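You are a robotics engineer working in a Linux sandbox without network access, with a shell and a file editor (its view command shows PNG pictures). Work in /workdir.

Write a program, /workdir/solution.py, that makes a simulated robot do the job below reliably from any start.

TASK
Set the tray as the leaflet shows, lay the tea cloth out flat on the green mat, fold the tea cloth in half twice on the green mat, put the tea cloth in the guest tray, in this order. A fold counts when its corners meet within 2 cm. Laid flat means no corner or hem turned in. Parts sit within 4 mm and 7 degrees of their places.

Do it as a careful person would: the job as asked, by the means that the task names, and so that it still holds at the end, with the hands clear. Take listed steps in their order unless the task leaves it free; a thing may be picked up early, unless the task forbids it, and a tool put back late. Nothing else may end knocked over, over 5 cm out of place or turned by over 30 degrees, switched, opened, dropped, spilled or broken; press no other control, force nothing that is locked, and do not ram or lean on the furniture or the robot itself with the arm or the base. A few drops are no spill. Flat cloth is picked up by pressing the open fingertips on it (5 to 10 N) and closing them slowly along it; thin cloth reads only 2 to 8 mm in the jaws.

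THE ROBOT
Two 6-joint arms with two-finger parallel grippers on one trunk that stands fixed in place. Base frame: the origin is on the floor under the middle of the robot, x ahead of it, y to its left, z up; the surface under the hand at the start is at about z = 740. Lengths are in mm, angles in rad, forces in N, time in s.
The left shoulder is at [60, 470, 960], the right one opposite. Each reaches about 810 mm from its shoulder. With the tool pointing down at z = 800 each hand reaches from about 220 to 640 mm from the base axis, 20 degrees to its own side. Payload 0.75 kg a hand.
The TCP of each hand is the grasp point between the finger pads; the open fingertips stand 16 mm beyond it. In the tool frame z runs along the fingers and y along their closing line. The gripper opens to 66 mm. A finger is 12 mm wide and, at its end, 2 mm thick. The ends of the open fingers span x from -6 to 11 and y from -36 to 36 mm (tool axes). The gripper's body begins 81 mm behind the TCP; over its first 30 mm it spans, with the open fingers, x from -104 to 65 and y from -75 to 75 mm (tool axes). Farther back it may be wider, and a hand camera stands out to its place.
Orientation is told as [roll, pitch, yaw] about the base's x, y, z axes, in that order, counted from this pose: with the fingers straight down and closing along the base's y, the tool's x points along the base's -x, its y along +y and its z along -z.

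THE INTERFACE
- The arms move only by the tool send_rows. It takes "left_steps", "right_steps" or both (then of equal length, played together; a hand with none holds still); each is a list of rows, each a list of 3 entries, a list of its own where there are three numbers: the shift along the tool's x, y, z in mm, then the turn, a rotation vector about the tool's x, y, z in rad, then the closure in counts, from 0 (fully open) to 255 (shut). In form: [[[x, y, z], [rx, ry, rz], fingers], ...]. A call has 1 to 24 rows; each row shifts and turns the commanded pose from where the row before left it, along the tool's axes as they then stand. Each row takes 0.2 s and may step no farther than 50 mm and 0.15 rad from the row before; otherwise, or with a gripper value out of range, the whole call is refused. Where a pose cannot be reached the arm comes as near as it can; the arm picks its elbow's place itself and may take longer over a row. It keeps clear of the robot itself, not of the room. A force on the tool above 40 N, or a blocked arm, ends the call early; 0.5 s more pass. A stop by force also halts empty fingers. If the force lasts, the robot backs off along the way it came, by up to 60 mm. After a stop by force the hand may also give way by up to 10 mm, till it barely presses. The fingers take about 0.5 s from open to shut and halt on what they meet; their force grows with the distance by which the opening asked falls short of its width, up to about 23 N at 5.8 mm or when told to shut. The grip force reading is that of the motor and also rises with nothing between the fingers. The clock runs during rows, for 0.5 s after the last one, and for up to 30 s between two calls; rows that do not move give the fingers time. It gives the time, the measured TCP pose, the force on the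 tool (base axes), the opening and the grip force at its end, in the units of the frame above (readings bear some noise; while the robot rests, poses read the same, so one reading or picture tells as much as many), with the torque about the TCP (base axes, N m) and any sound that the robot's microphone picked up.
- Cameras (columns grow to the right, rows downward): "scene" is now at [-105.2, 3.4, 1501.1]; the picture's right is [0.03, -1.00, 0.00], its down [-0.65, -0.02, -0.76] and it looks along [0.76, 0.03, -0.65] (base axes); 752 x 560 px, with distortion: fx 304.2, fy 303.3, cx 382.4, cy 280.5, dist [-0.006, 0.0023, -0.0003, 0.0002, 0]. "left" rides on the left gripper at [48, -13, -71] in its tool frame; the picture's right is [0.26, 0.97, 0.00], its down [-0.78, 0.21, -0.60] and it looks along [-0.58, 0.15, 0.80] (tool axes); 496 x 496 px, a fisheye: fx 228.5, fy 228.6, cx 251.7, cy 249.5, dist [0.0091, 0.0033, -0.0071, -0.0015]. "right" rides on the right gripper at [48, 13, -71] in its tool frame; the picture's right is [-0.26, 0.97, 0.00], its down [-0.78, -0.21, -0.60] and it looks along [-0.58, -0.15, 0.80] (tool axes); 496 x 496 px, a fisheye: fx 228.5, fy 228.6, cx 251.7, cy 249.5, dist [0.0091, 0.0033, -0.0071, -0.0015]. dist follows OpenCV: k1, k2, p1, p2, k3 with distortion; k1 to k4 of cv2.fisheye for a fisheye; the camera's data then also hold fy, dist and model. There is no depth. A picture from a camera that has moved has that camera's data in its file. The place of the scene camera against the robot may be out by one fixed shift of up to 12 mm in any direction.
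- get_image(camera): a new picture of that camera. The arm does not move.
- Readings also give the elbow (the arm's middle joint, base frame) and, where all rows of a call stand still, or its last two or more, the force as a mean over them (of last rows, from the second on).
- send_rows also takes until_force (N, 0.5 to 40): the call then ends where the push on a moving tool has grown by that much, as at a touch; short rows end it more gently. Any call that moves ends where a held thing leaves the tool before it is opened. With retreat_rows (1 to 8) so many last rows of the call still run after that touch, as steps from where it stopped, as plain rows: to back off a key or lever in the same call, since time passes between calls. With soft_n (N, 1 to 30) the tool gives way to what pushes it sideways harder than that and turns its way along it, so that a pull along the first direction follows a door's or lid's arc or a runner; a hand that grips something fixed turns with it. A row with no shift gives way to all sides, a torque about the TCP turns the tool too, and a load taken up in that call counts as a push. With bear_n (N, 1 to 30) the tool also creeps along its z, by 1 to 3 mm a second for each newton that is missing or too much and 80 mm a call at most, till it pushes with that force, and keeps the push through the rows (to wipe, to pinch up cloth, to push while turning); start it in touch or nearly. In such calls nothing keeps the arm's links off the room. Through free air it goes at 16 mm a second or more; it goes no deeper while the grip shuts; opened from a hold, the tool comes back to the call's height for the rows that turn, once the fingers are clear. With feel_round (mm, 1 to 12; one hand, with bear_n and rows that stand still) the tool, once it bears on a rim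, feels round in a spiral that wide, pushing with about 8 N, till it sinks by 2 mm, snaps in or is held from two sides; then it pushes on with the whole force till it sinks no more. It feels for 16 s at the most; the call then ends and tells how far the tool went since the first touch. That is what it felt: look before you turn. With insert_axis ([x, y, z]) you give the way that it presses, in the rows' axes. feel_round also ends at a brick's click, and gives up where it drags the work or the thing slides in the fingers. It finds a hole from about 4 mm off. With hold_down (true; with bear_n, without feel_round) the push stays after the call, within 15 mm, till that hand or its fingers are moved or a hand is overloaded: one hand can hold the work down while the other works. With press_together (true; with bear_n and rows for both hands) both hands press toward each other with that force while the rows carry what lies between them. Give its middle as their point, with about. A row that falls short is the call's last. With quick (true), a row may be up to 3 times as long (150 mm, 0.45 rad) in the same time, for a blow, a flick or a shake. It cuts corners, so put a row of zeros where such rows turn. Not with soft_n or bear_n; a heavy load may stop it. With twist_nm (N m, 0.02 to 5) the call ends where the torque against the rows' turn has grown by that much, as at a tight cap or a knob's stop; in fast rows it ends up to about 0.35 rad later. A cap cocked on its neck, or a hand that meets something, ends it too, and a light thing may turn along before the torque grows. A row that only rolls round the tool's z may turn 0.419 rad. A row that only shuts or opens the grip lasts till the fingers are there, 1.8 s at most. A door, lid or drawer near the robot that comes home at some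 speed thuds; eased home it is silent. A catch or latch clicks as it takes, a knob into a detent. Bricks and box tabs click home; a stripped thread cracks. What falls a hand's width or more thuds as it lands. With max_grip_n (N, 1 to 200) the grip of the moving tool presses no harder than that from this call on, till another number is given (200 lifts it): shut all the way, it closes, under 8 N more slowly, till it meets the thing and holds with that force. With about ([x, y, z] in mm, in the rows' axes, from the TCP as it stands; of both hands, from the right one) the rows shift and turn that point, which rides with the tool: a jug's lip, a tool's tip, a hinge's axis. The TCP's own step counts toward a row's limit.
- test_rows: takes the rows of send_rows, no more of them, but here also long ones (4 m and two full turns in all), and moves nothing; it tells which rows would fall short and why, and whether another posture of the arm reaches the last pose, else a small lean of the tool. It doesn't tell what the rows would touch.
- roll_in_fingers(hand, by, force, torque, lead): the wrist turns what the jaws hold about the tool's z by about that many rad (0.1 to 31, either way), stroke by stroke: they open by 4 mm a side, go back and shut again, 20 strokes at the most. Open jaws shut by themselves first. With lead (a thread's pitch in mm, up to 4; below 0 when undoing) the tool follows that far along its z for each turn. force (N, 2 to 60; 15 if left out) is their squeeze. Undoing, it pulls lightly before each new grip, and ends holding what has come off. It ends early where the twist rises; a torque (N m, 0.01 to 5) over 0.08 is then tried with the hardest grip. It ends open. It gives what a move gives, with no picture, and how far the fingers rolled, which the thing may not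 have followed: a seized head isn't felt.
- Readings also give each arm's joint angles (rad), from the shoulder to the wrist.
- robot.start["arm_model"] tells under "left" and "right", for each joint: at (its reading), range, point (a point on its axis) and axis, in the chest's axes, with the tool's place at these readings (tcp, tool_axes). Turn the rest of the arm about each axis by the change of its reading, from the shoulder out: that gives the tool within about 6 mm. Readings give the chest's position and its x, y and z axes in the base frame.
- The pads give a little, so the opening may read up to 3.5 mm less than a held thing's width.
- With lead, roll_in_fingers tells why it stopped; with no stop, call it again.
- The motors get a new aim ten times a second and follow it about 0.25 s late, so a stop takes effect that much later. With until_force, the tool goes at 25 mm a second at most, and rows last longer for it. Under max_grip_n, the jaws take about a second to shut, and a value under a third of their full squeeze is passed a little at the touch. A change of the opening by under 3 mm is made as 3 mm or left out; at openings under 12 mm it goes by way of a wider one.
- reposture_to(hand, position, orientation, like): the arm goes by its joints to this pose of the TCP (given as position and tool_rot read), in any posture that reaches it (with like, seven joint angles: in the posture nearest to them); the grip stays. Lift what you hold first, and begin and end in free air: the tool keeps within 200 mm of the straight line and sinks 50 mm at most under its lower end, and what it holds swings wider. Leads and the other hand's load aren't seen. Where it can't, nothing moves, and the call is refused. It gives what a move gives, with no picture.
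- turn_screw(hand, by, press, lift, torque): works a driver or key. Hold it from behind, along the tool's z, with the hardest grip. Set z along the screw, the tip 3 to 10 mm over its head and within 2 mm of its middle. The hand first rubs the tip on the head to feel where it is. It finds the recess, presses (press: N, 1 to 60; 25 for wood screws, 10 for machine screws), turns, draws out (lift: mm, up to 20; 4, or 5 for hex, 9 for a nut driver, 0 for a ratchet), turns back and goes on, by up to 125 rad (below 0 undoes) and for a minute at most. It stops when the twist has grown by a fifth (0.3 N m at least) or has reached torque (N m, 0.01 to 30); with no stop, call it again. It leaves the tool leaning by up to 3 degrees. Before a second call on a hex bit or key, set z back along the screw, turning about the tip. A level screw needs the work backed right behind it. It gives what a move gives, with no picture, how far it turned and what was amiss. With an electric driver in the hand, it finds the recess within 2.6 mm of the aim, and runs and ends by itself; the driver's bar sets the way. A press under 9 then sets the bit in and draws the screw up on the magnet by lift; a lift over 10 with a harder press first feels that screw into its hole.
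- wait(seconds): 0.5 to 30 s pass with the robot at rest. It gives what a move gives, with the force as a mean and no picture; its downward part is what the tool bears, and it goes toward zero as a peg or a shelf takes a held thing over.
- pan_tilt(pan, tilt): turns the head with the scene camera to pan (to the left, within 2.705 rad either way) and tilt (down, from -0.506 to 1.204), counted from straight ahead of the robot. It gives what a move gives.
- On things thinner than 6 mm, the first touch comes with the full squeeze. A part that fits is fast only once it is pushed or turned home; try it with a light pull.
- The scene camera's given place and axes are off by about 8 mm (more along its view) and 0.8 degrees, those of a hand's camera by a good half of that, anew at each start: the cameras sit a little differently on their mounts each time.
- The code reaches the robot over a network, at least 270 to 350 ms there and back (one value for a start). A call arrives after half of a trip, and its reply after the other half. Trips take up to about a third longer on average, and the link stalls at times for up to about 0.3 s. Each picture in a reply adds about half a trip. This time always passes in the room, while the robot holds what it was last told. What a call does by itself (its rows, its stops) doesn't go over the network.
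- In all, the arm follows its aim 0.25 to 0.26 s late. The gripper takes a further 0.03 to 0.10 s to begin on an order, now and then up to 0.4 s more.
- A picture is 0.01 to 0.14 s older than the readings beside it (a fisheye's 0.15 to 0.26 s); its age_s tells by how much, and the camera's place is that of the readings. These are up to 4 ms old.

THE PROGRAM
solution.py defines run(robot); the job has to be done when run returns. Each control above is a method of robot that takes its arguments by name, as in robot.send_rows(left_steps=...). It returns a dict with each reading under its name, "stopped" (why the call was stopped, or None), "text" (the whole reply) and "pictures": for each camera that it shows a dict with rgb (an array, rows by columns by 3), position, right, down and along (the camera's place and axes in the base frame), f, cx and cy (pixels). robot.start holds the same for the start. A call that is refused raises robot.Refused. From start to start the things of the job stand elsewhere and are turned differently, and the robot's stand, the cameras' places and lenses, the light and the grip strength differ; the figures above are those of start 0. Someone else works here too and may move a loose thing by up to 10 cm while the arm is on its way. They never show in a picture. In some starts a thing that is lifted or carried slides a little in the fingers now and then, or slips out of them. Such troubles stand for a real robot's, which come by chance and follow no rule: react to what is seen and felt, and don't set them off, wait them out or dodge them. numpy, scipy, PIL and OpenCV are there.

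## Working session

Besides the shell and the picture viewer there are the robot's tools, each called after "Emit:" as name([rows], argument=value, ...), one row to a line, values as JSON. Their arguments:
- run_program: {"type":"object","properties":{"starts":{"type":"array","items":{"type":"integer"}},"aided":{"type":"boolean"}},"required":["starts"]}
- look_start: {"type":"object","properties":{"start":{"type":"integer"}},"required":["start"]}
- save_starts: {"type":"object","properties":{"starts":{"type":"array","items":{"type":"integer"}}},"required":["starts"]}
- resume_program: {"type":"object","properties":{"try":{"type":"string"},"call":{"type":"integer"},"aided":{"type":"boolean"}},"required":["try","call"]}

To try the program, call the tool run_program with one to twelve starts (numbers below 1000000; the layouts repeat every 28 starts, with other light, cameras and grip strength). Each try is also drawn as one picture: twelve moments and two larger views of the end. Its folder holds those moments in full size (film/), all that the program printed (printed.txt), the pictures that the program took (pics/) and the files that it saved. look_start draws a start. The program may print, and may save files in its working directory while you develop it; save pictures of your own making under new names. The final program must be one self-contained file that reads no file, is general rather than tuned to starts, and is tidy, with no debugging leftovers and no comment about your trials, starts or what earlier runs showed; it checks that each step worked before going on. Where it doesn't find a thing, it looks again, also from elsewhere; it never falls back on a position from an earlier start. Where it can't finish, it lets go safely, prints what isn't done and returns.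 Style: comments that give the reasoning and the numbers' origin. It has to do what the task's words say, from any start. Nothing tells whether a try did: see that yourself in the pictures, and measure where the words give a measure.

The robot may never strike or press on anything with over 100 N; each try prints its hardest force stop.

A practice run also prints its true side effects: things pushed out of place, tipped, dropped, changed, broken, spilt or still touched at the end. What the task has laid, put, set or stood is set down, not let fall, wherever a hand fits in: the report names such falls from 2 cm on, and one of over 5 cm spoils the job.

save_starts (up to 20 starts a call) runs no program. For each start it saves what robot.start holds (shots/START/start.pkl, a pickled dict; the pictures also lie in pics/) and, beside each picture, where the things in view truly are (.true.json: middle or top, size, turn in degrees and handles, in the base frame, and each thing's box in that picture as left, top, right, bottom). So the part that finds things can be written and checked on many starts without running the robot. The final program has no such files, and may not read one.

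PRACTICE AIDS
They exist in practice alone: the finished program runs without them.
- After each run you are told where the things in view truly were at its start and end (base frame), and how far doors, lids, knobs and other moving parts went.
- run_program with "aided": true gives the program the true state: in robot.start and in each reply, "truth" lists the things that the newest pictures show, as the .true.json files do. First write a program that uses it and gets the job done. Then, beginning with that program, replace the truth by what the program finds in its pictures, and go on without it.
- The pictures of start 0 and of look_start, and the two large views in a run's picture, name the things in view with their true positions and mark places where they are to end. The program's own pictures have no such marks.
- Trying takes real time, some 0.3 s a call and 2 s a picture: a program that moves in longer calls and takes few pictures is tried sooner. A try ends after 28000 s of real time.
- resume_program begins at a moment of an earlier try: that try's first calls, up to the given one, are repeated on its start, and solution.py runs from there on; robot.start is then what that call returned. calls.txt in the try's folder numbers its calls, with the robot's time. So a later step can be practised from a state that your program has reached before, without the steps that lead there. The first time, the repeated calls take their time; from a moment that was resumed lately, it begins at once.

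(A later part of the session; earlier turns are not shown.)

```bash
cd /workdir; cat src/65_setting.py; cat src/60_seeing_parts.py
```

```text
# -------------------------------------------------------- setting the tray
# The parts stand on the left and the tray on the right, and neither hand reaches both. So the
# left hand sets each part on the mat, and the right hand takes it from there.

# In the tray's axes, as the hand cameras show them. Each leaves its part 1.3 mm of play.
RECESS = {BOWL: np.array([100.0, 48.5]), MUG: np.array([100.0, -48.5])}
RECESS_DEPTH = 6.0          # down to the tray's floor
# What a part goes into, and how deep.
RESTS_IN = {INFUSER: (MUG, 40.0), LID: (INFUSER, 6.0)}
TWISTS = (0.0, 0.3, -0.3, 0.6, -0.6, 0.9, -0.9, 1.25, -1.25, 1.6, -1.6)
NUDGES = np.r_[np.zeros((1, 2)), 2.0 * heading(np.array([3, 0, 2, 5, 4, 1]) * np.pi / 3)]


class Setting:

    def __init__(self, arms, room):
        self.arms, self.room = arms, room
        self.mat, self.tray = arms.calibration.value["mat"], arms.calibration.value["tray"]
        self.spots = {}         # where each part was last seen
        self.done = []          # the parts that sit in their places
        self.in_vain = []       # spots that looked like a part from afar only
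        self.way_back = []      # the poses by which a held part has come

    # ---- finding them

    def note(self, part, spot):
        self.spots[part] = spot
        self.room.put(part.name, at(spot, 0.0), (PART_WIDTH + 2,) * 2, spot[2] + part.height, PART_WIDTH / 2)

    def forget(self, part):
        self.spots.pop(part, None)
        self.room.things.pop(part.name, None)

    def look_round(self, view, centre, size):
        """Note the loose parts that a picture shows in that area. Returns them."""
        spots = Plan(view, centre, size, TABLE, 4.0).grid.reshape(-1, 2)
        spots = spots[self.room.beside("leaflet", spots) > 20]
        for spot in self.in_vain + [self.spots[part] for part in self.done]:
            spots = spots[norm(spots - spot[:2]) > 25]
        spots = at(spots, np.where(self.room.beside("tray", spots) < 0, TRAY_FLOOR, TABLE))
        found = {part: part.find(view, spots) for part in PARTS if part not in self.done}
        found = {part: spot for part, spot in found.items() if spot is not None}
        for part, spot in found.items():
            self.note(part, spot)
        return found

    def follow_tray(self, view):
        """The parts that sit in the tray have moved with it."""
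        before = self.tray.copy()
        self.arms.calibration.follow_tray(view)
        self.room.put("tray", self.tray, TRAY_SIZE, TRAY_TOP)
        for part in self.done:
            self.note(part, at(world(self.tray, local(before, self.spots[part])), self.spots[part][2]))

    def survey(self, wanted):
        self.arms.park()
        scene = self.arms.look("scene")
        self.follow_tray(scene)
        self.room.find_leaflet(scene, self.mat)
        self.room.find_basket(scene, self.tray)
        if wanted in self.look_round(scene, (530, 0), (620, 1300)):
            return
        # Something may hide it from the head, so the hands look from above.
        for hand, x, y in (("left", 450, 250), ("left", 480, 450), ("left", 420, 50), ("right", 420, -120), ("right", 480, -380)):
            pose = self.arms.reaching(hand, np.array([x, y, 920.0]), 0.0, 0.3)
            if pose and self.room.clearance(pose, FULL_OPEN) > 20:
                self.arms.move({hand: pose}, opening=FULL_OPEN)
                self.arms.grip([hand], [FULL_OPEN])
                found = self.look_round(self.arms.look(hand), (x + 80, y), (500, 400))
                self.arms.park([hand])
                if wanted in found:
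                    return
        self.forget(wanted)
        raise Trouble("the %s was not found standing upright" % wanted.name)

    # ---- planning

    def holding(self, hand, part, spot, tilt, margin, skip=()):
        """A pose in which the hand holds a part at that spot, or None. The tilt is about the
        closing line, so the pads stay parallel to the part's wall."""
        for twist in TWISTS:
            axes = tool_axes(bearing(spot - SHOULDER[hand]) + twist, tilt)
            pose = spot + (part.tips + 8) * UP + 8 * axes[:, 2], axes
            if self.arms.reaches(hand, pose) and self.arms.joints(hand, (pose[0] + 45 * UP, axes)) is not None \
                    and self.room.clearance(pose, part.span, [part.name, *skip]) > margin:
                return pose
        return None

    def plan(self, hand, part, goal, skip=()):
        """The poses at which to take a part and to set it at goal, equally tilted; or None."""
        for margin in (12, 6, 2):
            for tilt in np.arange(0, 0.9, 0.04):
                there = self.holding(hand, part, goal, tilt, margin, skip)
                here = there and self.holding(hand, part, self.spots[part], tilt, margin, ["tray"])
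                if here:
                    return here, there
        return None

    def relay_spot(self, part):
        """A free spot on the mat that both hands reach, as far to the left as the right one does upright."""
        spots = at(np.mgrid[340:500:20, -200:40:20].reshape(2, -1).T, TABLE)
        for spot in sorted(spots, key=lambda spot: norm(spot[:2] - [400, -30])):
            if (abs(local(self.mat, spot)) < MAT_SIZE / 2 - 30).all() and self.room.distance(spot, [part.name]) > 75:
                return spot
        raise Trouble("there is no room on the mat for the %s" % part.name)

    def route(self, hand, part, start, end):
        """Poses between two that keep a held part as low as the things on the way allow:
        if it slips, it lands on its foot."""
        foot = (self.spots[part] + at(PART_WIDTH / 2 * heading(ALL_ROUND), 0.0) - start[0]) @ start[1]
        points = np.concatenate([hand_points(part.width), foot])
        line = (end[0] - start[0])[:2]
        routes = []
        for share, aside in [(0.5, 0)] + [(s, a) for s in (0.15, 0.4, 0.7) for a in (-150, -100, -50, 50, 100, 150)]:
            corners = np.array([start[0][:2], start[0][:2] + share * line + aside * left_of(unit(line)), end[0][:2]])
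            run = np.r_[0, np.cumsum(norm(np.diff(corners, axis=0)))]
            steps = np.linspace(0, run[-1], 2 + int(run[-1] / 22))
            poses = [(at([np.interp(step, run, c) for c in corners.T], start[0][2] + 10),
                      about_z(step / (run[-1] + 1e-9) * wrap(yaw_of(end[1]) - yaw_of(start[1]))) @ start[1]) for step in steps]
            lifts = np.array([self.room.lift(point + points @ axes.T, [part.name]) for point, axes in poses])
            lifts = np.max([lifts, np.r_[lifts[1:], 0], np.r_[0, lifts[:-1]]], 0)
            path = [self.arms.swung(hand, point + lift * UP, axes, most=0.25) for (point, axes), lift in zip(poses, lifts)]
            if all(path):
                routes.append((run[-1] + lifts.sum() / 2 + 2 * lifts.max(), path))
        if not routes:
            raise Trouble("there is no way for the %s" % part.name)
        return min(routes, key=lambda route: route[0])[1]

    # ---- moving them

    def hover(self, hand, pose, top):
        """Look down from just above a pose, at something whose top is so high."""
        arms, (point, axes) = self.arms, pose
        poses = [arms.swung(hand, at(point, z), axes) for z in (max(top + 30, 880.0), top + 30)]
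        if norm((arms.pose(hand)[0] - point)[:2]) < 20:
            poses = poses[1:]
        elif arms.pose(hand)[0][2] < 870:
            poses.insert(0, arms.swung(hand, at(arms.pose(hand)[0], 880.0), arms.pose(hand)[1]))
        if not poses[-1]:
            raise Trouble("the %s hand can't reach %s" % (hand, point.round()))
        arms.move({hand: [pose for pose in poses if pose]}, opening=FULL_OPEN)
        arms.grip([hand], [FULL_OPEN])
        return arms.look(hand)

    def take(self, hand, part, goal, skip=()):
        """Grip a part so that it can be set at goal. Returns the pose for that."""
        arms = self.arms
        for _ in range(3):
            poses = self.plan(hand, part, goal, skip)
            if poses is None:
                raise Trouble("the %s is out of reach" % part.name)
            believed = self.spots[part]
            view = self.hover(hand, poses[0], believed[2] + part.height)
            found = part.measure(view, believed)
            if found:
                break
            # It may have been moved meanwhile.
            if part not in self.look_round(view, believed, (300, 300)):
                raise Trouble("the %s is not where it was" % part.name)
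        else:
            self.in_vain.append(believed)
            raise Trouble("the %s's rim is not to be seen" % part.name)
        spot = found[0]
        self.note(part, spot)
        point, axes = arms.swung(hand, poses[0][0] + spot - believed, poses[0][1], most=0.1) or poses[0]
        # First a little way only: a fingertip that meets the rim then presses lightly.
        over = spot[2] + part.height
        arms.move({hand: (at(point, over + 5), axes)}, 14, opening=part.span)
        arms.centre({hand: point})
        arms.move({hand: (at(point, max(over - 6, point[2])), axes)}, SLOW)
        if arms.pose(hand)[0][2] > over - 1.5:
            raise Trouble("a finger has met the %s's rim" % part.name)
        if over - 7 > point[2]:
            arms.move({hand: (point, axes)}, SLOW)
        self.way_back = [(point, axes)]
        arms.grip([hand], [part.width + 2, 0])
        self.check_grip(hand, part)
        return poses[1]

    def check_grip(self, hand, part):
        if not -7 < self.arms.opening[hand] - part.width < 3:
            raise Trouble("the %s is not in the %s hand" % (part.name, hand))

    def in_hand(self, hand, part, held):
        """A part's spot in the tool's axes as the hand camera shows it; None if it doesn't."""
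        self.arms.grip([hand], [0])
        point, axes = self.arms.pose(hand)
        found = part.measure(self.arms.look(hand), point + axes @ held, rise=6.0)
        return found and (found[0] - point) @ axes

    def carry(self, hand, part, end):
        """Bring a part just gripped over the pose `end`. Returns its spot in the tool's axes."""
        point, axes = start = self.arms.pose(hand)
        held = (self.spots[part] - point) @ axes * [1, 0, 1]    # the jaws have centred it
        before = self.in_hand(hand, part, held)
        path = self.route(hand, part, start, end)
        self.way_back += path
        self.arms.move({hand: path[0]}, SLOW)
        self.check_grip(hand, part)
        self.arms.move({hand: path[1:]}, STEADY)
        self.check_grip(hand, part)
        # It may have slid in the fingers. So close, the rim is measured with a bias; the change has none.
        after = self.in_hand(hand, part, held)
        if before is None or after is None:
            return held
        change, sight = after - before, held - part.rim * UP + TIP - MOUNT[hand][0]
        if change[2] < 2.5:     # it can only slide down; less than that is an error along the line of sight
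            change -= sight * change[2] / sight[2]
        return held + change * [1, 0, 1] * (norm(change) > 1.5)

    def release(self, hand, part, spot):
        """Open, and rise till the hand camera has the part in view."""
        self.arms.grip([hand], [part.span])
        self.way_back = []
        self.note(part, spot)
        point, axes = self.arms.pose(hand)
        self.arms.shift([hand], lambda axes: [(spot[2] + part.height + rise - point[2]) * UP for rise in (5, 30)], 12)

    def relay(self, hand, part):
        spot = self.relay_spot(part)
        _, axes = end = self.take(hand, part, spot)
        held = self.carry(hand, part, end)
        self.arms.move({hand: (spot - axes @ held - 1.5 * UP, axes)}, 5, free=False)
        self.release(hand, part, spot)

    def seat_of(self, part):
        """The spot at which a part belongs, how deep it sinks in there, and the things under it."""
        if part in RECESS:
            return at(world(self.tray, RECESS[part]), TRAY_FLOOR), RECESS_DEPTH, ["tray"]
        below, depth = RESTS_IN[part]
        return self.spots[below] + (below.height - depth) * UP, depth, ["tray", MUG.name, INFUSER.name]

    def sits(self, part, view):
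        """Whether a picture shows a part in its place. Left on a recess's edge, it is 3 mm too
        high at least, and leans by 9 degrees."""
        self.follow_tray(view)
        goal = self.seat_of(part)[0]
        found = part.measure(view, goal, rise=5.0, lean=0.05)
        if found and norm((found[0] - goal)[:2]) < 3.5 and found[0][2] - goal[2] < 2 and found[1] < 0.08:
            self.note(part, at(found[0], goal[2]))
            return True
        return False

    def seat(self, part, pose):
        """Set a part in its place, where the hand will have that pose. Returns whether it sits."""
        arms, hand = self.arms, "right"
        goal, depth, below = self.seat_of(part)
        self.follow_tray(self.hover(hand, pose, max(goal[2] + depth, TRAY_TOP + 30)))
        goal = self.seat_of(part)[0]
        _, axes = end = self.take(hand, part, goal, below)
        held = self.carry(hand, part, end)

        def lower(xy, height, **options):
            """Take the part's underside to that height over its seat. Returns how far it stays above that."""
            arms.move({hand: (at(xy, goal[2] + height) - axes @ held, axes)}, 4, **options)
            point, turned = arms.pose(hand)
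            return (point + turned @ held)[2] - goal[2] - height

        # Sliding it in under load would shift the tray, so it is lifted between the tries.
        for nudge in NUDGES:
            xy = goal[:2] + nudge
            if nudge.any():
                lower(xy, depth + 8)
                arms.grip([hand], [0])
                found = part.measure(arms.look(hand), at(xy, goal[2] + depth + 8), rise=6.0, lean=0.2)
                if found and found[1] > 0.14:
                    raise Trouble("the %s has tipped in the fingers" % part.name)
            lower(xy, depth + 2.5)
            arms.centre({hand: xy}, held, 0.4)
            if lower(xy, depth - 6, free=False) < 3:
                break
            self.check_grip(hand, part)
        else:
            raise Trouble("the %s would not go into its place" % part.name)
        if depth > 8:
            lower(xy, 0.0, free=False)
        self.release(hand, part, goal)
        arms.grip([hand], [FULL_OPEN])
        return self.sits(part, arms.look(hand))

    def recover(self, trouble):
        """Take a part that is still held back the way it came, and free the hands."""
        print("trying again:", trouble)
        arms = self.arms
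        for hand in HANDS:
            if self.way_back and arms.closure[hand] == 255 and arms.opening[hand] > 8:
                here = np.argmin([norm((point - arms.pose(hand)[0])[:2]) for point, _ in self.way_back[::-1]])
                with suppress(Trouble):
                    arms.move({hand: self.way_back[::-1][here:]}, 12, free=False)
            with suppress(Trouble):
                arms.grip([hand], [FULL_OPEN])
                if arms.pose(hand)[0][2] < 860:
                    arms.shift([hand], lambda axes: [60 * UP], 12)
        self.way_back = []

    def step(self, part):
        """Look, and bring a part one step nearer to its place. Returns whether it sits there."""
        self.survey(part)
        goal, _, below = self.seat_of(part)
        poses = self.plan("right", part, goal, below)
        if poses and part in RECESS and self.room.beside("tray", self.spots[part]) < 0:
            self.relay("right", part)       # it may lean there, and would keep that in the fingers
        elif poses:
            return self.seat(part, poses[1])
        else:
            # If others stand in its way, the nearest of them goes to the mat first.
            loose = sorted((p for p in self.spots if p not in self.done), key=lambda p: norm(self.spots[p] - self.spots[part]))
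            self.relay("left", next((p for p in loose if self.plan("left", p, self.relay_spot(p))), part))
        return False

    def set_tray(self):
        for part in PARTS:
            for _ in range(9):
                try:
                    if self.step(part):
                        self.done.append(part)
                        break
                except Trouble as trouble:
                    self.recover(trouble)
            else:
                raise Trouble("the %s is not in its place" % part.name)


# ------------------------------------------------------ seeing the tray's parts
# All four parts are round and 56 mm wide. A part's spot is the middle of its underside.

PART_WIDTH = 56.0
ALL_ROUND = np.arange(12) * np.pi / 6       # bearings, counted from the line of sight
NEAR_SIDE = np.pi + np.array([-0.7, -0.35, 0.0, 0.35, 0.7])
FAR_SIDE = np.linspace(-1.6, 1.6, 7)


def greenness(colours):
    return chroma(colours)[0]


def redness(colours):
    return -chroma(colours)[0]


def darkness(colours):
    return -np.log(colours.sum(-1) + 9)


def is_grey(colours):
    a, b = chroma(colours)
    return (abs(a + 0.05) < 0.11) & (a + b > -0.39) & (b < 0) & (colours[..., 0] > 35)


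def is_teal(colours):
    a, b = chroma(colours)
    return (a > 0.15) & (a + b > -0.15) & (b < -0.1) & (colours[..., 1] > 45)


def is_red(colours):
    return (redness(colours) > 0.56) & (colours[..., 0] > 25)


# Each of these rates from 0 to 1 how much spots look like one part. see(radius, height, bearings)
# gives the colours round them.

def like_bowl(see):
    return is_red(see(19, 30)).mean(-1) - is_red(see(37, 30, FAR_SIDE)).mean(-1)


def like_mug(see):
    inside, beyond = see(16, 74), see(35, 74, FAR_SIDE)
    stands_out = abs(np.log((beyond + 3) / (inside.mean(-2, keepdims=True) + 3))).max(-1) > 0.2
    wall = (greenness(see(28, 62, NEAR_SIDE)) > 0.06).mean(-1)
    shaded = is_grey(inside) & (inside[..., 1] < 105)       # the leaflet is as grey, but lighter
    return shaded.mean(-1) * wall * stands_out.mean(-1) * (1 - like_infuser(see))


def like_infuser(see):
    hole, flange = see(12, 49), see(24, 49)
    contrast = darkness(hole).mean(-1, keepdims=True) - darkness(flange)
    return is_pale(hole, -0.36).mean(-1) * (np.clip(contrast / 0.35, 0, 1) * is_grey(flange)).mean(-1) ** 2


def like_lid(see):
    return is_teal(see(18, 12)).mean(-1) - is_teal(see(37, 12)).mean(-1)


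class Part:
    """height: of the whole. rim, radius: the height and size of its clearest circle, across which
    `shade` falls outward; wall: how far that shade goes on down its outside. tips, width: where
    the fingertips hold it, and how wide it is there."""

    def __init__(self, name, like, height, rim, radius, shade, wall, tips, width):
        self.name, self.like, self.height = name, like, height
        self.rim, self.radius, self.shade, self.wall = rim, radius, shade, wall
        self.tips, self.width, self.span = tips, width, min(width + 24, FULL_OPEN)

    def find(self, view, spots):
        """The one of these spots at which the picture shows this part, or None."""
        sight = bearing(spots - view.position)

        def see(radius, height, bearings=ALL_ROUND):
            return view.colours(spots[:, None] + at(radius * heading(sight[:, None] + bearings), height))

        rating = self.like(see)
        if not len(spots) or rating.max() < 0.6:
            return None
        near = (norm(spots - spots[rating.argmax()]) < 20) & (rating > 0.85 * rating.max())
        return spots[near].mean(0)

    def measure(self, view, spot, rise=1.0, lean=0.02):
        """The spot made exact by the rim in a close picture, and how far the part leans; None if no
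        such rim is there. rise and lean say how far it may be from standing upright at the height given."""
        outward = heading(np.arange(72) * np.pi / 36)

        def falls(rim, steps):
            """How much the shade falls outward at so many mm from the rim; nil where a finger hides it."""
            rim = rim - self.wall * UP * (((view.position - rim)[..., :2] * outward).sum(-1, keepdims=True) > 0)
            outer, inner = (view.colours(rim + at((steps + s) * outward, 0.0)) for s in (1.0, -1.0))
            return (self.shade(inner) - self.shade(outer)) * (outer.max(-1) > 30)

        ring = spot + at(self.radius * outward, self.rim)
        shifts = at(np.mgrid[-15:16:1.5, -15:16:1.5].reshape(2, -1).T, 0.0)
        # x, y, z and the two slopes of the rim, and how far each may be from what was given.
        fit = np.r_[shifts[np.clip(falls(ring + shifts[:, None], 0.0), -0.1, 0.2).sum(1).argmax()], 0, 0]
        spread = np.array([50, 50, rise, lean, lean])
        for reach in (3.5, 3.0, 2.0, 2.0):
            rim = ring + fit[:3] + self.radius * (outward @ fit[3:])[:, None] * UP
            steps = np.arange(-reach, reach + 0.1, 0.25)
            fall = falls(rim, steps[:, None, None])
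            weight = np.clip(fall - 0.6 * fall.max(0), 0, None) + 1e-9
            miss = steps @ weight / weight.sum(0)
            # A rim that is higher shows farther from the camera on this level.
            slant = ((rim - view.position)[:, :2] * outward).sum(1) / (view.position[2] - rim[:, 2])
            levers = np.c_[outward, slant, self.radius * slant[:, None] * outward] * spread
            change = np.zeros(5)
            for _ in range(6):
                left = miss - levers @ change
                # Neighbouring points share their errors, so each counts for little.
                weight = (fall.max(0) > 0.06) / (1 + (left / 0.5) ** 2) / 3
                change = np.linalg.solve(levers.T * weight @ levers + np.eye(5), levers.T * weight @ miss - fit / spread)
            fit += change * spread
        self.inliers = ((abs(left) < 0.7) & (weight > 0)).sum()
        return (spot + fit[:3], norm(fit[3:])) if self.inliers > 28 else None


BOWL = Part("drip bowl", like_bowl, 30.0, 30.0, 25.0, darkness, 0.0, 15.0, 56.0)
MUG = Part("tea mug", like_mug, 74.0, 74.0, 25.5, redness, 0.0, 50.0, 56.0)
INFUSER = Part("tea infuser", like_infuser, 49.0, 49.0, 19.5, darkness, 0.0, 39.0, 56.0)
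LID = Part("mug lid", like_lid, 28.0, 12.0, 27.15, greenness, 6.0, 14.5, 16.0)
PARTS = (BOWL, MUG, INFUSER, LID)       # in the leaflet's order
```

```bash
cd /workdir; cat src/40_arms.py src/50_room.py
```

```text
# ------------------------------------------------------------------ motion
# A joint comes to rest short of its aim by its friction, and the shoulder and elbow sag.
# Both were read off joint angles against commands and are added to the aim beforehand.

FRICTION = np.array([2.3, 12.5, 7.0, 2.5, 3.0, 2.5]) * 1e-3     # rad
TAKE_UP = np.array([2.0, 2.0, 5.0, 4.0, 4.0, 4.0]) * 1e-3       # travel over which it is added
STIFFNESS = 2.0                         # N per mm that the aim lies below a surface
FULL_OPEN = 66.0
FAST, STEADY, SLOW = 34.0, 20.0, 8.0    # mm a row
TRUNK_FRONT, TRUNK_SIDE = 183.0, 330.0  # the robot keeps its wrists out of this space
TURN_ARM = 300.0                        # a turn of 1 rad counts as so many mm of path


def sag(hand, q):
    elbow, wrist = (norm((p - SHOULDER[hand])[:2]) for p in forward(hand, q)[2:])
    return np.array([0, 2.3e-5 * (elbow + 1.4 * wrist), 2.7e-5 * (wrist - elbow), 0, 0, 0])


def resampled(rows, at_these, given_at):
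    return np.stack([np.interp(at_these, given_at, column) for column in rows.T], 1)


def between(a, b, share):
    """The pose that share of the way from pose a to pose b."""
    return a[0] + share * (b[0] - a[0]), a[1] @ turn(share * turn_of(a[1].T @ b[1]))


class Arms:
    """Both arms in the calibrated frame. A pose is (fingertips' middle, tool axes)."""

    def __init__(self, robot):
        self.robot = robot
        self.calibration = Calibration(np.zeros(3), np.zeros(3))
        self.q, self.opening, self.force = {}, {}, {}
        self._read(robot.start)
        self.aim = {hand: self.q[hand] - sag(hand, self.q[hand]) for hand in HANDS}
        self.closure = {hand: 0 for hand in HANDS}

    def _read(self, reply):
        self.reply = reply
        for hand in HANDS:
            axes = Rotation.from_euler("xyz", reply[hand + "_tool_rot"]).as_matrix() @ tool_axes(0.0)
            q = inverse(hand, np.array(reply[hand + "_position"], float), axes)
            read = np.array(reply[hand + "_joint angles"])[[0, 1, 3, 4, 5, 6]] * JOINT_SIGN[hand]
            self.q[hand] = q if q is not None and abs(q - read).max() < 0.02 else read
            self.opening[hand] = reply[hand + "_grip_width"]
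            self.force[hand] = np.array(reply.get(hand + "_mean force", reply[hand + "_contact_force"]))

    def pose(self, hand, q=None):
        position, axes = self.calibration.tool(hand, self.q[hand] if q is None else q)
        return position + axes @ TIP, axes

    def joints(self, hand, pose):
        return self.calibration.joints(hand, pose[0] - pose[1] @ TIP, pose[1])

    def look(self, camera):
        view = View(camera, self.robot.get_image(camera=camera)["pictures"][camera])
        view.opening = self.opening.get(camera)
        view.image *= self.calibration.gain.get(camera, 1)
        return self.calibration.place(view)

    def _send(self, aims, **options):
        """Play joint aims, one a row and hand. Returns whether a force that was asked for stopped it."""
        count = len(next(iter(aims.values())))
        size, first = int(np.ceil(count / np.ceil(count / 24))), 0
        held = {hand: self.opening[hand] for hand in aims if self.holds(hand) and aims[hand][-1][1] == 255}
        while first < count:
            chunks = {hand: series[first:first + size] for hand, series in aims.items()}
            try:
                reply = self.robot.send_rows(**{hand + "_steps": self._rows(hand, chunks[hand]) for hand in aims}, **options)
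            except self.robot.Refused as refusal:
                raise Trouble("a move was refused: %s" % refusal) from None
            self._read(reply)
            for hand in aims:
                self.aim[hand], self.closure[hand] = chunks[hand][-1]
            stopped = reply["stopped"]
            if stopped:
                for hand in aims:       # a stop sets the command to the measured pose
                    self.aim[hand] = self.q[hand].copy()
                if "as was asked" in stopped:
                    return True
                # Cloth that only brushes a pad counts as a thing that got lost, too.
                if "left the tool" not in stopped or any(self.opening[hand] < max(0.6, width - 12) for hand, width in held.items()):
                    raise Trouble("a move was " + stopped.split(";")[0])
                first += max(int(re.search(r"row (\d+)", stopped)[1]) - 2, 1)
                continue
            short = re.findall(r"short by ([\d.]+) mm", reply["text"])
            if short:
                for hand in aims:       # the command now lies where the arm got to
                    self.aim[hand] = self.q[hand] - sag(hand, self.q[hand])
                if "meet the other arm" in reply["text"]:
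                    raise Crowded()
                if max(map(float, short)) > 12:
                    raise Trouble("an arm fell short of its aim")
            first += size
        return False

    def _rows(self, hand, aims):
        poses = [forward(hand, aim)[:2] for aim in [self.aim[hand]] + [aim for aim, _ in aims]]
        return [[((b[0] - a[0]) @ a[1]).round(3).tolist(), turn_of(a[1].T @ b[1]).round(5).tolist(), int(closure)]
                for a, b, (_, closure) in zip(poses, poses[1:], aims)]

    def holds(self, hand):
        return self.closure[hand] == 255 and self.opening[hand] > 0.6

    def _track(self, hand, poses, lengths, shares):
        """Joint angles now and at those shares of a chain of straight lines from the present pose."""
        chain = [self.pose(hand)] + poses
        ends = np.r_[0, np.cumsum(lengths)]
        track = [self.q[hand]]
        for s in shares * ends[-1]:
            i = min(np.searchsorted(ends, s, "right"), len(poses)) - 1
            track.append(self.joints(hand, between(chain[i], chain[i + 1], (s - ends[i]) / lengths[i])))
        if track[-1] is None:
            raise Trouble("the %s hand can't reach %s" % (hand, poses[-1][0].round()))
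        # Where the line leaves the arm's range, the joints go straight across the gap.
        known = [i for i, q in enumerate(track) if q is not None]
        return resampled(np.array([track[i] for i in known]), np.arange(len(track)), known)

    def _parts(self, hand, track, spin):
        """Into how many rows each step of a track has to be cut. A wrist that has to spin round
        swings the hand off its line, so it may do so only when empty and high up."""
        poses = [forward(hand, q)[:2] for q in track]
        jumps = abs(np.diff(track, axis=0)).max(1)
        if not spin and any(jump > 1.2 and (self.holds(hand) or pose[0][2] < 880) for jump, pose in zip(jumps, poses)):
            raise Trouble("a wrist would have to spin round on the way")
        return np.ceil([max(norm(b[0] - a[0]) / 41, norm(turn_of(a[1].T @ b[1])) / 0.125, jump / (0.1 if jump > 1.2 else 0.4), 1)
                        for a, b, jump in zip(poses, poses[1:], jumps)])

    def _lengths(self, hand, poses):
        chain = [self.pose(hand)] + poses
        return [max(norm(b[0] - a[0]), TURN_ARM * norm(turn_of(a[1].T @ b[1])), 1e-3)
                for a, b in zip(chain, chain[1:])]

    def move(self, paths, speed=FAST, opening=None, free=True, spin=False, **options):
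        """Move hands through poses: paths is {hand: pose or list of poses}. Paths with equally
        many poses keep step. opening is one width, or two between which it changes on the way.
        free says that the hands end clear of everything."""
        paths = {hand: path if isinstance(path, list) else [path] for hand, path in paths.items()}
        lengths = {hand: self._lengths(hand, path) for hand, path in paths.items()}
        if len({len(path) for path in paths.values()}) == 1:
            lengths = dict.fromkeys(paths, np.max(list(lengths.values()), 0))
        length = max(sum(legs) for legs in lengths.values())
        # Ease in and out, so that nothing swings and the joints end on their friction's edge.
        pace = np.ones(int(np.ceil(length / speed)))
        if length > 8:
            pace = np.r_[0.5, pace[1:], 0.55, 0.25]
        shares = np.cumsum(pace) / pace.sum()
        tracks = {hand: self._track(hand, path, lengths[hand], shares) for hand, path in paths.items()}
        rows = np.r_[0, np.cumsum(np.max([self._parts(hand, track, spin) for hand, track in tracks.items()], 0))]
        shares = np.interp(np.arange(rows[-1]) + 1, rows, np.r_[0, shares])
        tracks = {hand: resampled(track, np.arange(rows[-1]) + 1, rows) for hand, track in tracks.items()}
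        aims, leans = {}, {}
        for hand, track in tracks.items():
            closures = [self.closure[hand] if opening is None else
                        self.counts(np.interp(share, (0, 1), np.broadcast_to(opening, 2))) for share in shares]
            before = self.q[hand]
            lean = np.clip((self.aim[hand] + sag(hand, before) - before) / FRICTION, -1, 1)
            aims[hand], sure = [], np.zeros(6)
            for q, closure in zip(track, closures):
                lean = np.clip(lean + (q - before) / TAKE_UP, -1, 1)
                sure = np.where((q - before) * lean >= 0, sure + abs(q - before), 0)
                aims[hand].append((q - sag(hand, q) + lean * FRICTION, closure))
                before = q
            leans[hand] = lean, sure > 2 * TAKE_UP
        gaps = [hands_apart([self.pose(hand, tracks[hand][i] if hand in tracks else None) for hand in HANDS])
                for i in range(len(shares))]
        if min(gaps) < min(-4.0, gaps[0] - 1):      # the model is some 15 mm too fat
            raise Crowded()
        stopped = self._send(aims, **options)
        if free and not stopped:
            # What a joint still lacks is a steady error of the aim; later moves make up for it.
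            for hand, (lean, moved) in leans.items():
                resting = self.q[hand] - sag(hand, self.q[hand]) + lean * FRICTION
                self.aim[hand] = np.where(moved, resting, self.aim[hand])
        return stopped

    def centre(self, targets, offset=np.zeros(3), within=0.7):
        """Bring the fingertips, or a point at that offset from them in the tool's axes, over
        {hand: (x, y)}. Only the arm's foot and the wrist turn: they have little friction."""
        def spot(hand, q):
            position, axes = self.calibration.tool(hand, q)
            return (position + axes @ (TIP + offset))[:2]

        for _ in range(4):
            aims = {}
            for hand, target in targets.items():
                here = spot(hand, self.q[hand])
                if norm(target[:2] - here) > within:
                    joints = np.eye(6)[[0, 4]]
                    levers = np.array([spot(hand, self.q[hand] + 1e-3 * j) - here for j in joints]) / 1e-3
                    change = np.linalg.solve(levers.T, target[:2] - here) @ joints
                    aims[hand] = [(self.aim[hand] + np.clip(1.1 * change, -0.03, 0.03), self.closure[hand])]
            if not aims:
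                break
            self._send(aims)

    @staticmethod
    def counts(opening):
        return int(round(255 * (1 - np.clip(opening / FULL_OPEN, 0, 1))))

    def grip(self, hands, openings, **options):
        """Rows that stand still and take the fingers through these openings (mm)."""
        self._send({hand: [(self.aim[hand], self.counts(w)) for w in openings] for hand in hands}, **options)

    def glide(self, hands, openings):
        """The same at an even 0.2 s a row: a slight roll to and fro keeps rows from waiting."""
        roll = np.array([0, 0, 0, 0, 0, 0.002])
        aims = {hand: self.aim[hand] for hand in hands}
        self._send({hand: [(aims[hand] + i % 2 * roll, self.counts(w)) for i, w in enumerate(openings)] for hand in hands})

    def press(self, hands, force):
        """With the fingertips on something, shift their aim until they push with about that force.
        Returns how far each aim was raised."""
        raised = dict.fromkeys(hands, 0.0)
        for _ in range(5):
            aims = {}
            for hand in hands:
                step = np.clip((self.force[hand][2] - force) / STIFFNESS, -4, 3)
                position, axes = forward(hand, self.aim[hand])[:2]
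                aim = inverse(hand, position + step * UP, axes)
                if abs(step) > 1.2 and aim is not None:
                    aims[hand] = [(aim, self.closure[hand])]
                    raised[hand] += step
            if not aims:
                break
            self._send(aims)
        return raised

    def reaches(self, hand, pose):
        """Whether the pose leaves every joint room for corrections."""
        q = self.joints(hand, pose)
        if q is None or (q < JOINT_LOW + 0.09).any() or (q > JOINT_HIGH - 0.06).any():
            return False
        wrist = forward(hand, q)[3]
        return wrist[0] > TRUNK_FRONT or abs(wrist[1]) > TRUNK_SIDE

    def swung(self, hand, point, axes, least=0.0, most=1.3):
        """A pose at point: these axes with the fingers swung away from the shoulder (close by,
        toward it) just as far as the reach needs. None if there is none."""
        outward = bearing(point - SHOULDER[hand])
        for tilt in sorted(np.arange(least - 0.6, most + 1e-6, 0.03), key=lambda tilt: abs(tilt - least)):
            pose = np.array(point, float), turn(tilt * np.array([np.sin(outward), -np.cos(outward), 0])) @ axes
            if self.reaches(hand, pose):
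                return pose
        return None

    def unwound(self, hand, point, axes, wrist):
        """The same, rolled about the fingers as far as keeps the last joint, now near `wrist`, off its stop."""
        for roll in np.arange(0, 1.3, 0.1):
            pose = self.swung(hand, point, axes @ about_z(-np.sign(wrist) * roll))
            if pose and abs(wrist + wrap(self.joints(hand, pose)[5] - wrist)) < 2.7:
                return pose
        return None

    def reaching(self, hand, point, yaw=None, least=0.0, most=1.0):
        """The same from upright fingers."""
        yaw = bearing(point - SHOULDER[hand]) if yaw is None else yaw
        return self.swung(hand, point, tool_axes(yaw), least, most)

    def shift(self, hands, ways, speed):
        """Move hands through the offsets ways(tool axes) from where they are, as far as they reach."""
        paths = {}
        for hand in hands:
            point, axes = self.pose(hand)
            path = [self.swung(hand, point + way, axes) for way in ways(axes)]
            if any(path):
                paths[hand] = [pose for pose in path if pose]
        if paths:
            self.move(paths, speed)

    def parked(self, hand):
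        """Beside the table's middle, where the hand hides nothing from the scene camera."""
        return np.array([290.0, 640.0 * SIDE[hand], 985.0]), tool_axes(0.0)

    def park(self, hands=HANDS):
        paths = {}
        for hand in hands:
            position, axes = self.pose(hand)
            # Up first: at 900 the fingertips clear all that stands on the table.
            rise = self.swung(hand, at(position, 900.0), axes) if position[2] < 880 else None
            paths[hand] = ([rise] if rise else []) + [self.parked(hand)]
        # Hands that are in each other's way go one by one; where rising would meet, straight out.
        for order in ([hands], [hands[:1], hands[1:]], [hands[1:], hands[:1]]):
            for first in (0, -1):
                try:
                    for group in filter(None, order):
                        self.move({hand: paths[hand][first:] for hand in group}, spin=True)
                    return
                except Crowded:
                    pass
        raise Crowded()


def calibrate(arms):
    """Find mat and tray, and fit the errors of arms and cameras."""
    arms.park()
    for pan, tilt in ((0.0, 0.85), (0.0, 0.7), (0.25, 0.95), (-0.25, 0.95)):
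        arms.robot.pan_tilt(pan=pan, tilt=tilt)
        arms.robot.wait(seconds=0.5)
        scene = arms.look("scene")
        mat, tray = find_mat_and_tray(scene)
        if mat is not None and tray is not None:
            break
    else:
        raise Trouble("the green mat or the guest tray was not found")
    calibration = arms.calibration = Calibration(mat, tray)
    views = {"scene": [scene], "left": [], "right": []}
    # Each hand looks at the edges from places and turns that move every joint. Entries:
    # x from the mat's middle, y from it toward the hand's side, height, yaw inward, tilt.
    near_mat = [(-160, 40, 980, 0.2, 0.0), (-60, 20, 900, 0.9, 0.4), (-150, 0, 890, -0.1, 0.0)]
    aside = [(-130, 290, 960, 0.5, 0.0), (0, 270, 900, 0.8, 0.0), (-140, 250, 900, 0.0, 0.35)]
    for first in HANDS:
        for stations in zip(near_mat, aside):
            poses = {}
            for hand in HANDS:
                x, y, z, yaw, tilt = stations[hand != first]
                point = at(mat[:2] + [x, y * SIDE[hand]], z)
                point[0] = np.clip(point[0], 280, 430)      # short of the leaflet
                poses[hand] = arms.reaching(hand, point, -yaw * SIDE[hand], tilt)
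            arms.move({hand: pose for hand, pose in poses.items() if pose})
            arms.grip(HANDS, [FULL_OPEN])
            for hand in HANDS:
                views[hand].append(arms.look(hand))
    for series in views.values():
        calibration.balance(series)
        for view in series:
            calibration.add(view, ["mat", "tray"] + ["fingers"] * (view.name in HANDS))
    fitted = calibration.solve()
    for hand in HANDS:
        if fitted.get((hand, "mat"), 0) < 200 or fitted.get((hand, "fingers"), 0) < 100:
            raise Trouble("the %s hand's camera could not be calibrated" % hand)
    return fitted



# --------------------------------------------------------------- obstacles

BASKET_SIZE = np.array([184.0, 204.0])
BASKET_ROUNDING = 25.0
BASKET_TOP = TABLE + 30.0
BASKET_FLOOR = TABLE + 5.0
LEAFLET_TOP = TABLE + 270.0
SPARE = {"basket": 6.0}     # known from the scene camera alone, and light enough to be swept away


# The gripper as boxes in its tool frame, from its silhouettes: the fingers' rails, the block
# on its stalk, the camera, the motor with the wrist.
HAND_BOXES = np.array([[[-38, -77, -112], [30, 77, -64]], [[-116, -30, -138], [-30, 30, -94]],
                       [[28, -28, -112], [66, 28, -55]], [[-42, -42, -235], [46, 42, -110]]]) - TIP
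HAND_BODY = np.concatenate([np.stack(np.meshgrid(*(np.linspace(a, b, 2 + int((b - a) / 24)) for a, b in box.T)), -1)
                           .reshape(-1, 3) for box in HAND_BOXES])
FOREARM_RADIUS = 60.0       # as near as the robot lets the other hand come


def hand_points(opening):
    """Points all over a hand in its tool axes, counted from the fingertips' middle. A finger
    widens from 12 x 2 mm at its end to about 44 x 42 mm at the body."""
    fingers = [[x - TIP[0], s * (opening / 2 + y), -back] for back in (0, 8, 16, 26, 38, 52, 68, 84)
               for x in (max(-1.5 - 0.38 * back, -22), 3.5, min(8.5 + 0.2 * back, 22))
               for y in (0, 2 + back / 2) for s in (-1, 1)]
    return np.concatenate([HAND_BODY, fingers])


def hands_apart(poses):
    """The gap that the grippers leave at these poses, left one first, to each other and to the forearms."""
    if norm(poses[0][0] - poses[1][0]) > 450:
        return 100.0
    gaps = []
    for hand, (other, other_axes), (position, axes) in zip(HANDS, poses, poses[::-1]):
        points = position + hand_points(50.0) @ axes.T
        within = ((points - other) @ other_axes)[:, None]
        beyond = np.maximum(HAND_BOXES[:, 0] - within, within - HAND_BOXES[:, 1])
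        gaps.append((norm(np.maximum(beyond, 0)) + np.minimum(beyond.max(-1), 0)).min())
        q = inverse(hand, other - other_axes @ TIP, other_axes)
        if q is not None:
            elbow, wrist = forward(hand, q)[2:]
            shares = np.clip((points - wrist) @ (elbow - wrist) / FOREARM ** 2, 0.1, 1)
            gaps.append(norm(points - wrist - shares[:, None] * (elbow - wrist)).min() - FOREARM_RADIUS)
    return min(*gaps, 100.0)


def beyond_box(points, size, rounding):
    """How far points lie outside a rectangle with rounded corners whose middle is the origin."""
    beyond = abs(points) - size / 2 + rounding
    return norm(np.maximum(beyond, 0)) + np.minimum(beyond.max(-1), 0) - rounding


class Room:
    """What stands on the table, each thing as an upright box with rounded corners."""

    def __init__(self):
        self.things = {}
        self.put("deck", (-130, 0, 0), (600, 1600), 845.0)     # the robot's own, as the hand cameras show it

    def put(self, name, place, size, top, rounding=0.0):
        self.things[name] = np.array(place, float), np.array(size), top, rounding

    def beside(self, name, points):
        """How far points lie outside a thing, seen from above."""
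        if name not in self.things:
            return np.full(np.shape(points)[:-1], np.inf)
        place, size, _, rounding = self.things[name]
        return beyond_box(local(place, points), size, rounding)

    def distance(self, points, skip=()):
        """The least gap between any of the points and any thing."""
        return min((np.maximum(self.beside(name, points) - SPARE.get(name, 0), points[..., 2] - thing[2]).min()
                    for name, thing in self.things.items() if name not in skip), default=np.inf)

    def clearance(self, pose, opening, skip=()):
        """The gap that a hand leaves to the things, and its body to the table."""
        points = pose[0] + hand_points(opening) @ pose[1].T
        return min(self.distance(points, skip), points[:len(HAND_BODY), 2].min() - TABLE)

    def lift(self, points, skip=()):
        """How far points have to rise to pass 10 mm over all that lies within 12 mm of them."""
        return max(np.where(self.beside(name, points) < 12 + SPARE.get(name, 0), thing[2] + 10 - points[:, 2], 0).max()
                   for name, thing in self.things.items() if name not in skip)

    def find_basket(self, scene, tray):
        """Where a box of its size takes in most bamboo and least table. Cloth counts for nothing:
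        it may hide the rim, and what it leaves in doubt stays as it was last seen."""
        plan = Plan(scene, (480, 150), (560, 1000), BASKET_TOP - 6, 2.0)    # its near wall shows as well
        elsewhere = (abs(local(tray, plan.grid)) < TRAY_SIZE / 2 + 30).all(-1) | (self.beside("leaflet", plan.grid) < 0)
        for table in plan.blobs(opened(is_table(plan.image), 5), 20000)[:1]:
            # The floor has bamboo's colour, too.
            elsewhere |= (plan.grid[..., 1] > table[:, 1].max()) | (plan.grid[..., 0] < table[:, 0].min())
        bamboo = opened(is_bamboo(plan.image) & ~elsewhere, 2)
        votes = np.float32(bamboo) - (is_table(plan.image) | is_mat(plan.image) | elsewhere)
        patch = plan.scale * np.moveaxis(np.mgrid[-68:69, -68:69], 0, -1)
        fits = []
        for yaw in np.arange(0, np.pi, np.pi / 90):
            box = beyond_box(local(np.r_[0, 0, yaw], patch), BASKET_SIZE, BASKET_ROUNDING) < 0
            scores = cv2.filter2D(votes, -1, np.float32(box), borderType=cv2.BORDER_CONSTANT)
            if "basket" in self.things:
                last = self.things["basket"][0]
                scores -= np.minimum(8 * norm(plan.grid - last[:2]) + 600 * abs(wrap(yaw - last[2], np.pi)), 300)
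            fits.append((scores.max(), np.r_[plan.grid.reshape(-1, 2)[scores.argmax()], yaw]))
        score, place = max(fits, key=lambda fit: fit[0])
        if score > 300:
            self.put("basket", place, BASKET_SIZE, BASKET_TOP, BASKET_ROUNDING)

    def find_leaflet(self, scene, mat):
        """The leaflet leans back from its foot, which is the near border of the big pale patch."""
        plan = Plan(scene, mat[:2] + [290, 0], (320, 900), TABLE, 2.0)
        for outline in plan.blobs(opened(is_pale(plan.image), 3), 15000)[:1]:
            ys = np.unique(outline[:, 1])
            xs = np.array([outline[outline[:, 1] == y, 0].min() for y in ys])
            half = len(ys) // 2
            slope = np.median((xs[half:2 * half] - xs[:half]) / (ys[half:2 * half] - ys[:half]))
            foot = np.median(xs - slope * ys)
            ends = np.percentile(ys[abs(xs - slope * ys - foot) < 12], [0, 100])
            place = np.array([foot + slope * ends.mean(), ends.mean(), -np.arctan(slope)])
            self.put("leaflet", np.r_[world(place, [90, 0]), place[2]], (180, np.ptp(ends) + 10), LEAFLET_TOP)
```

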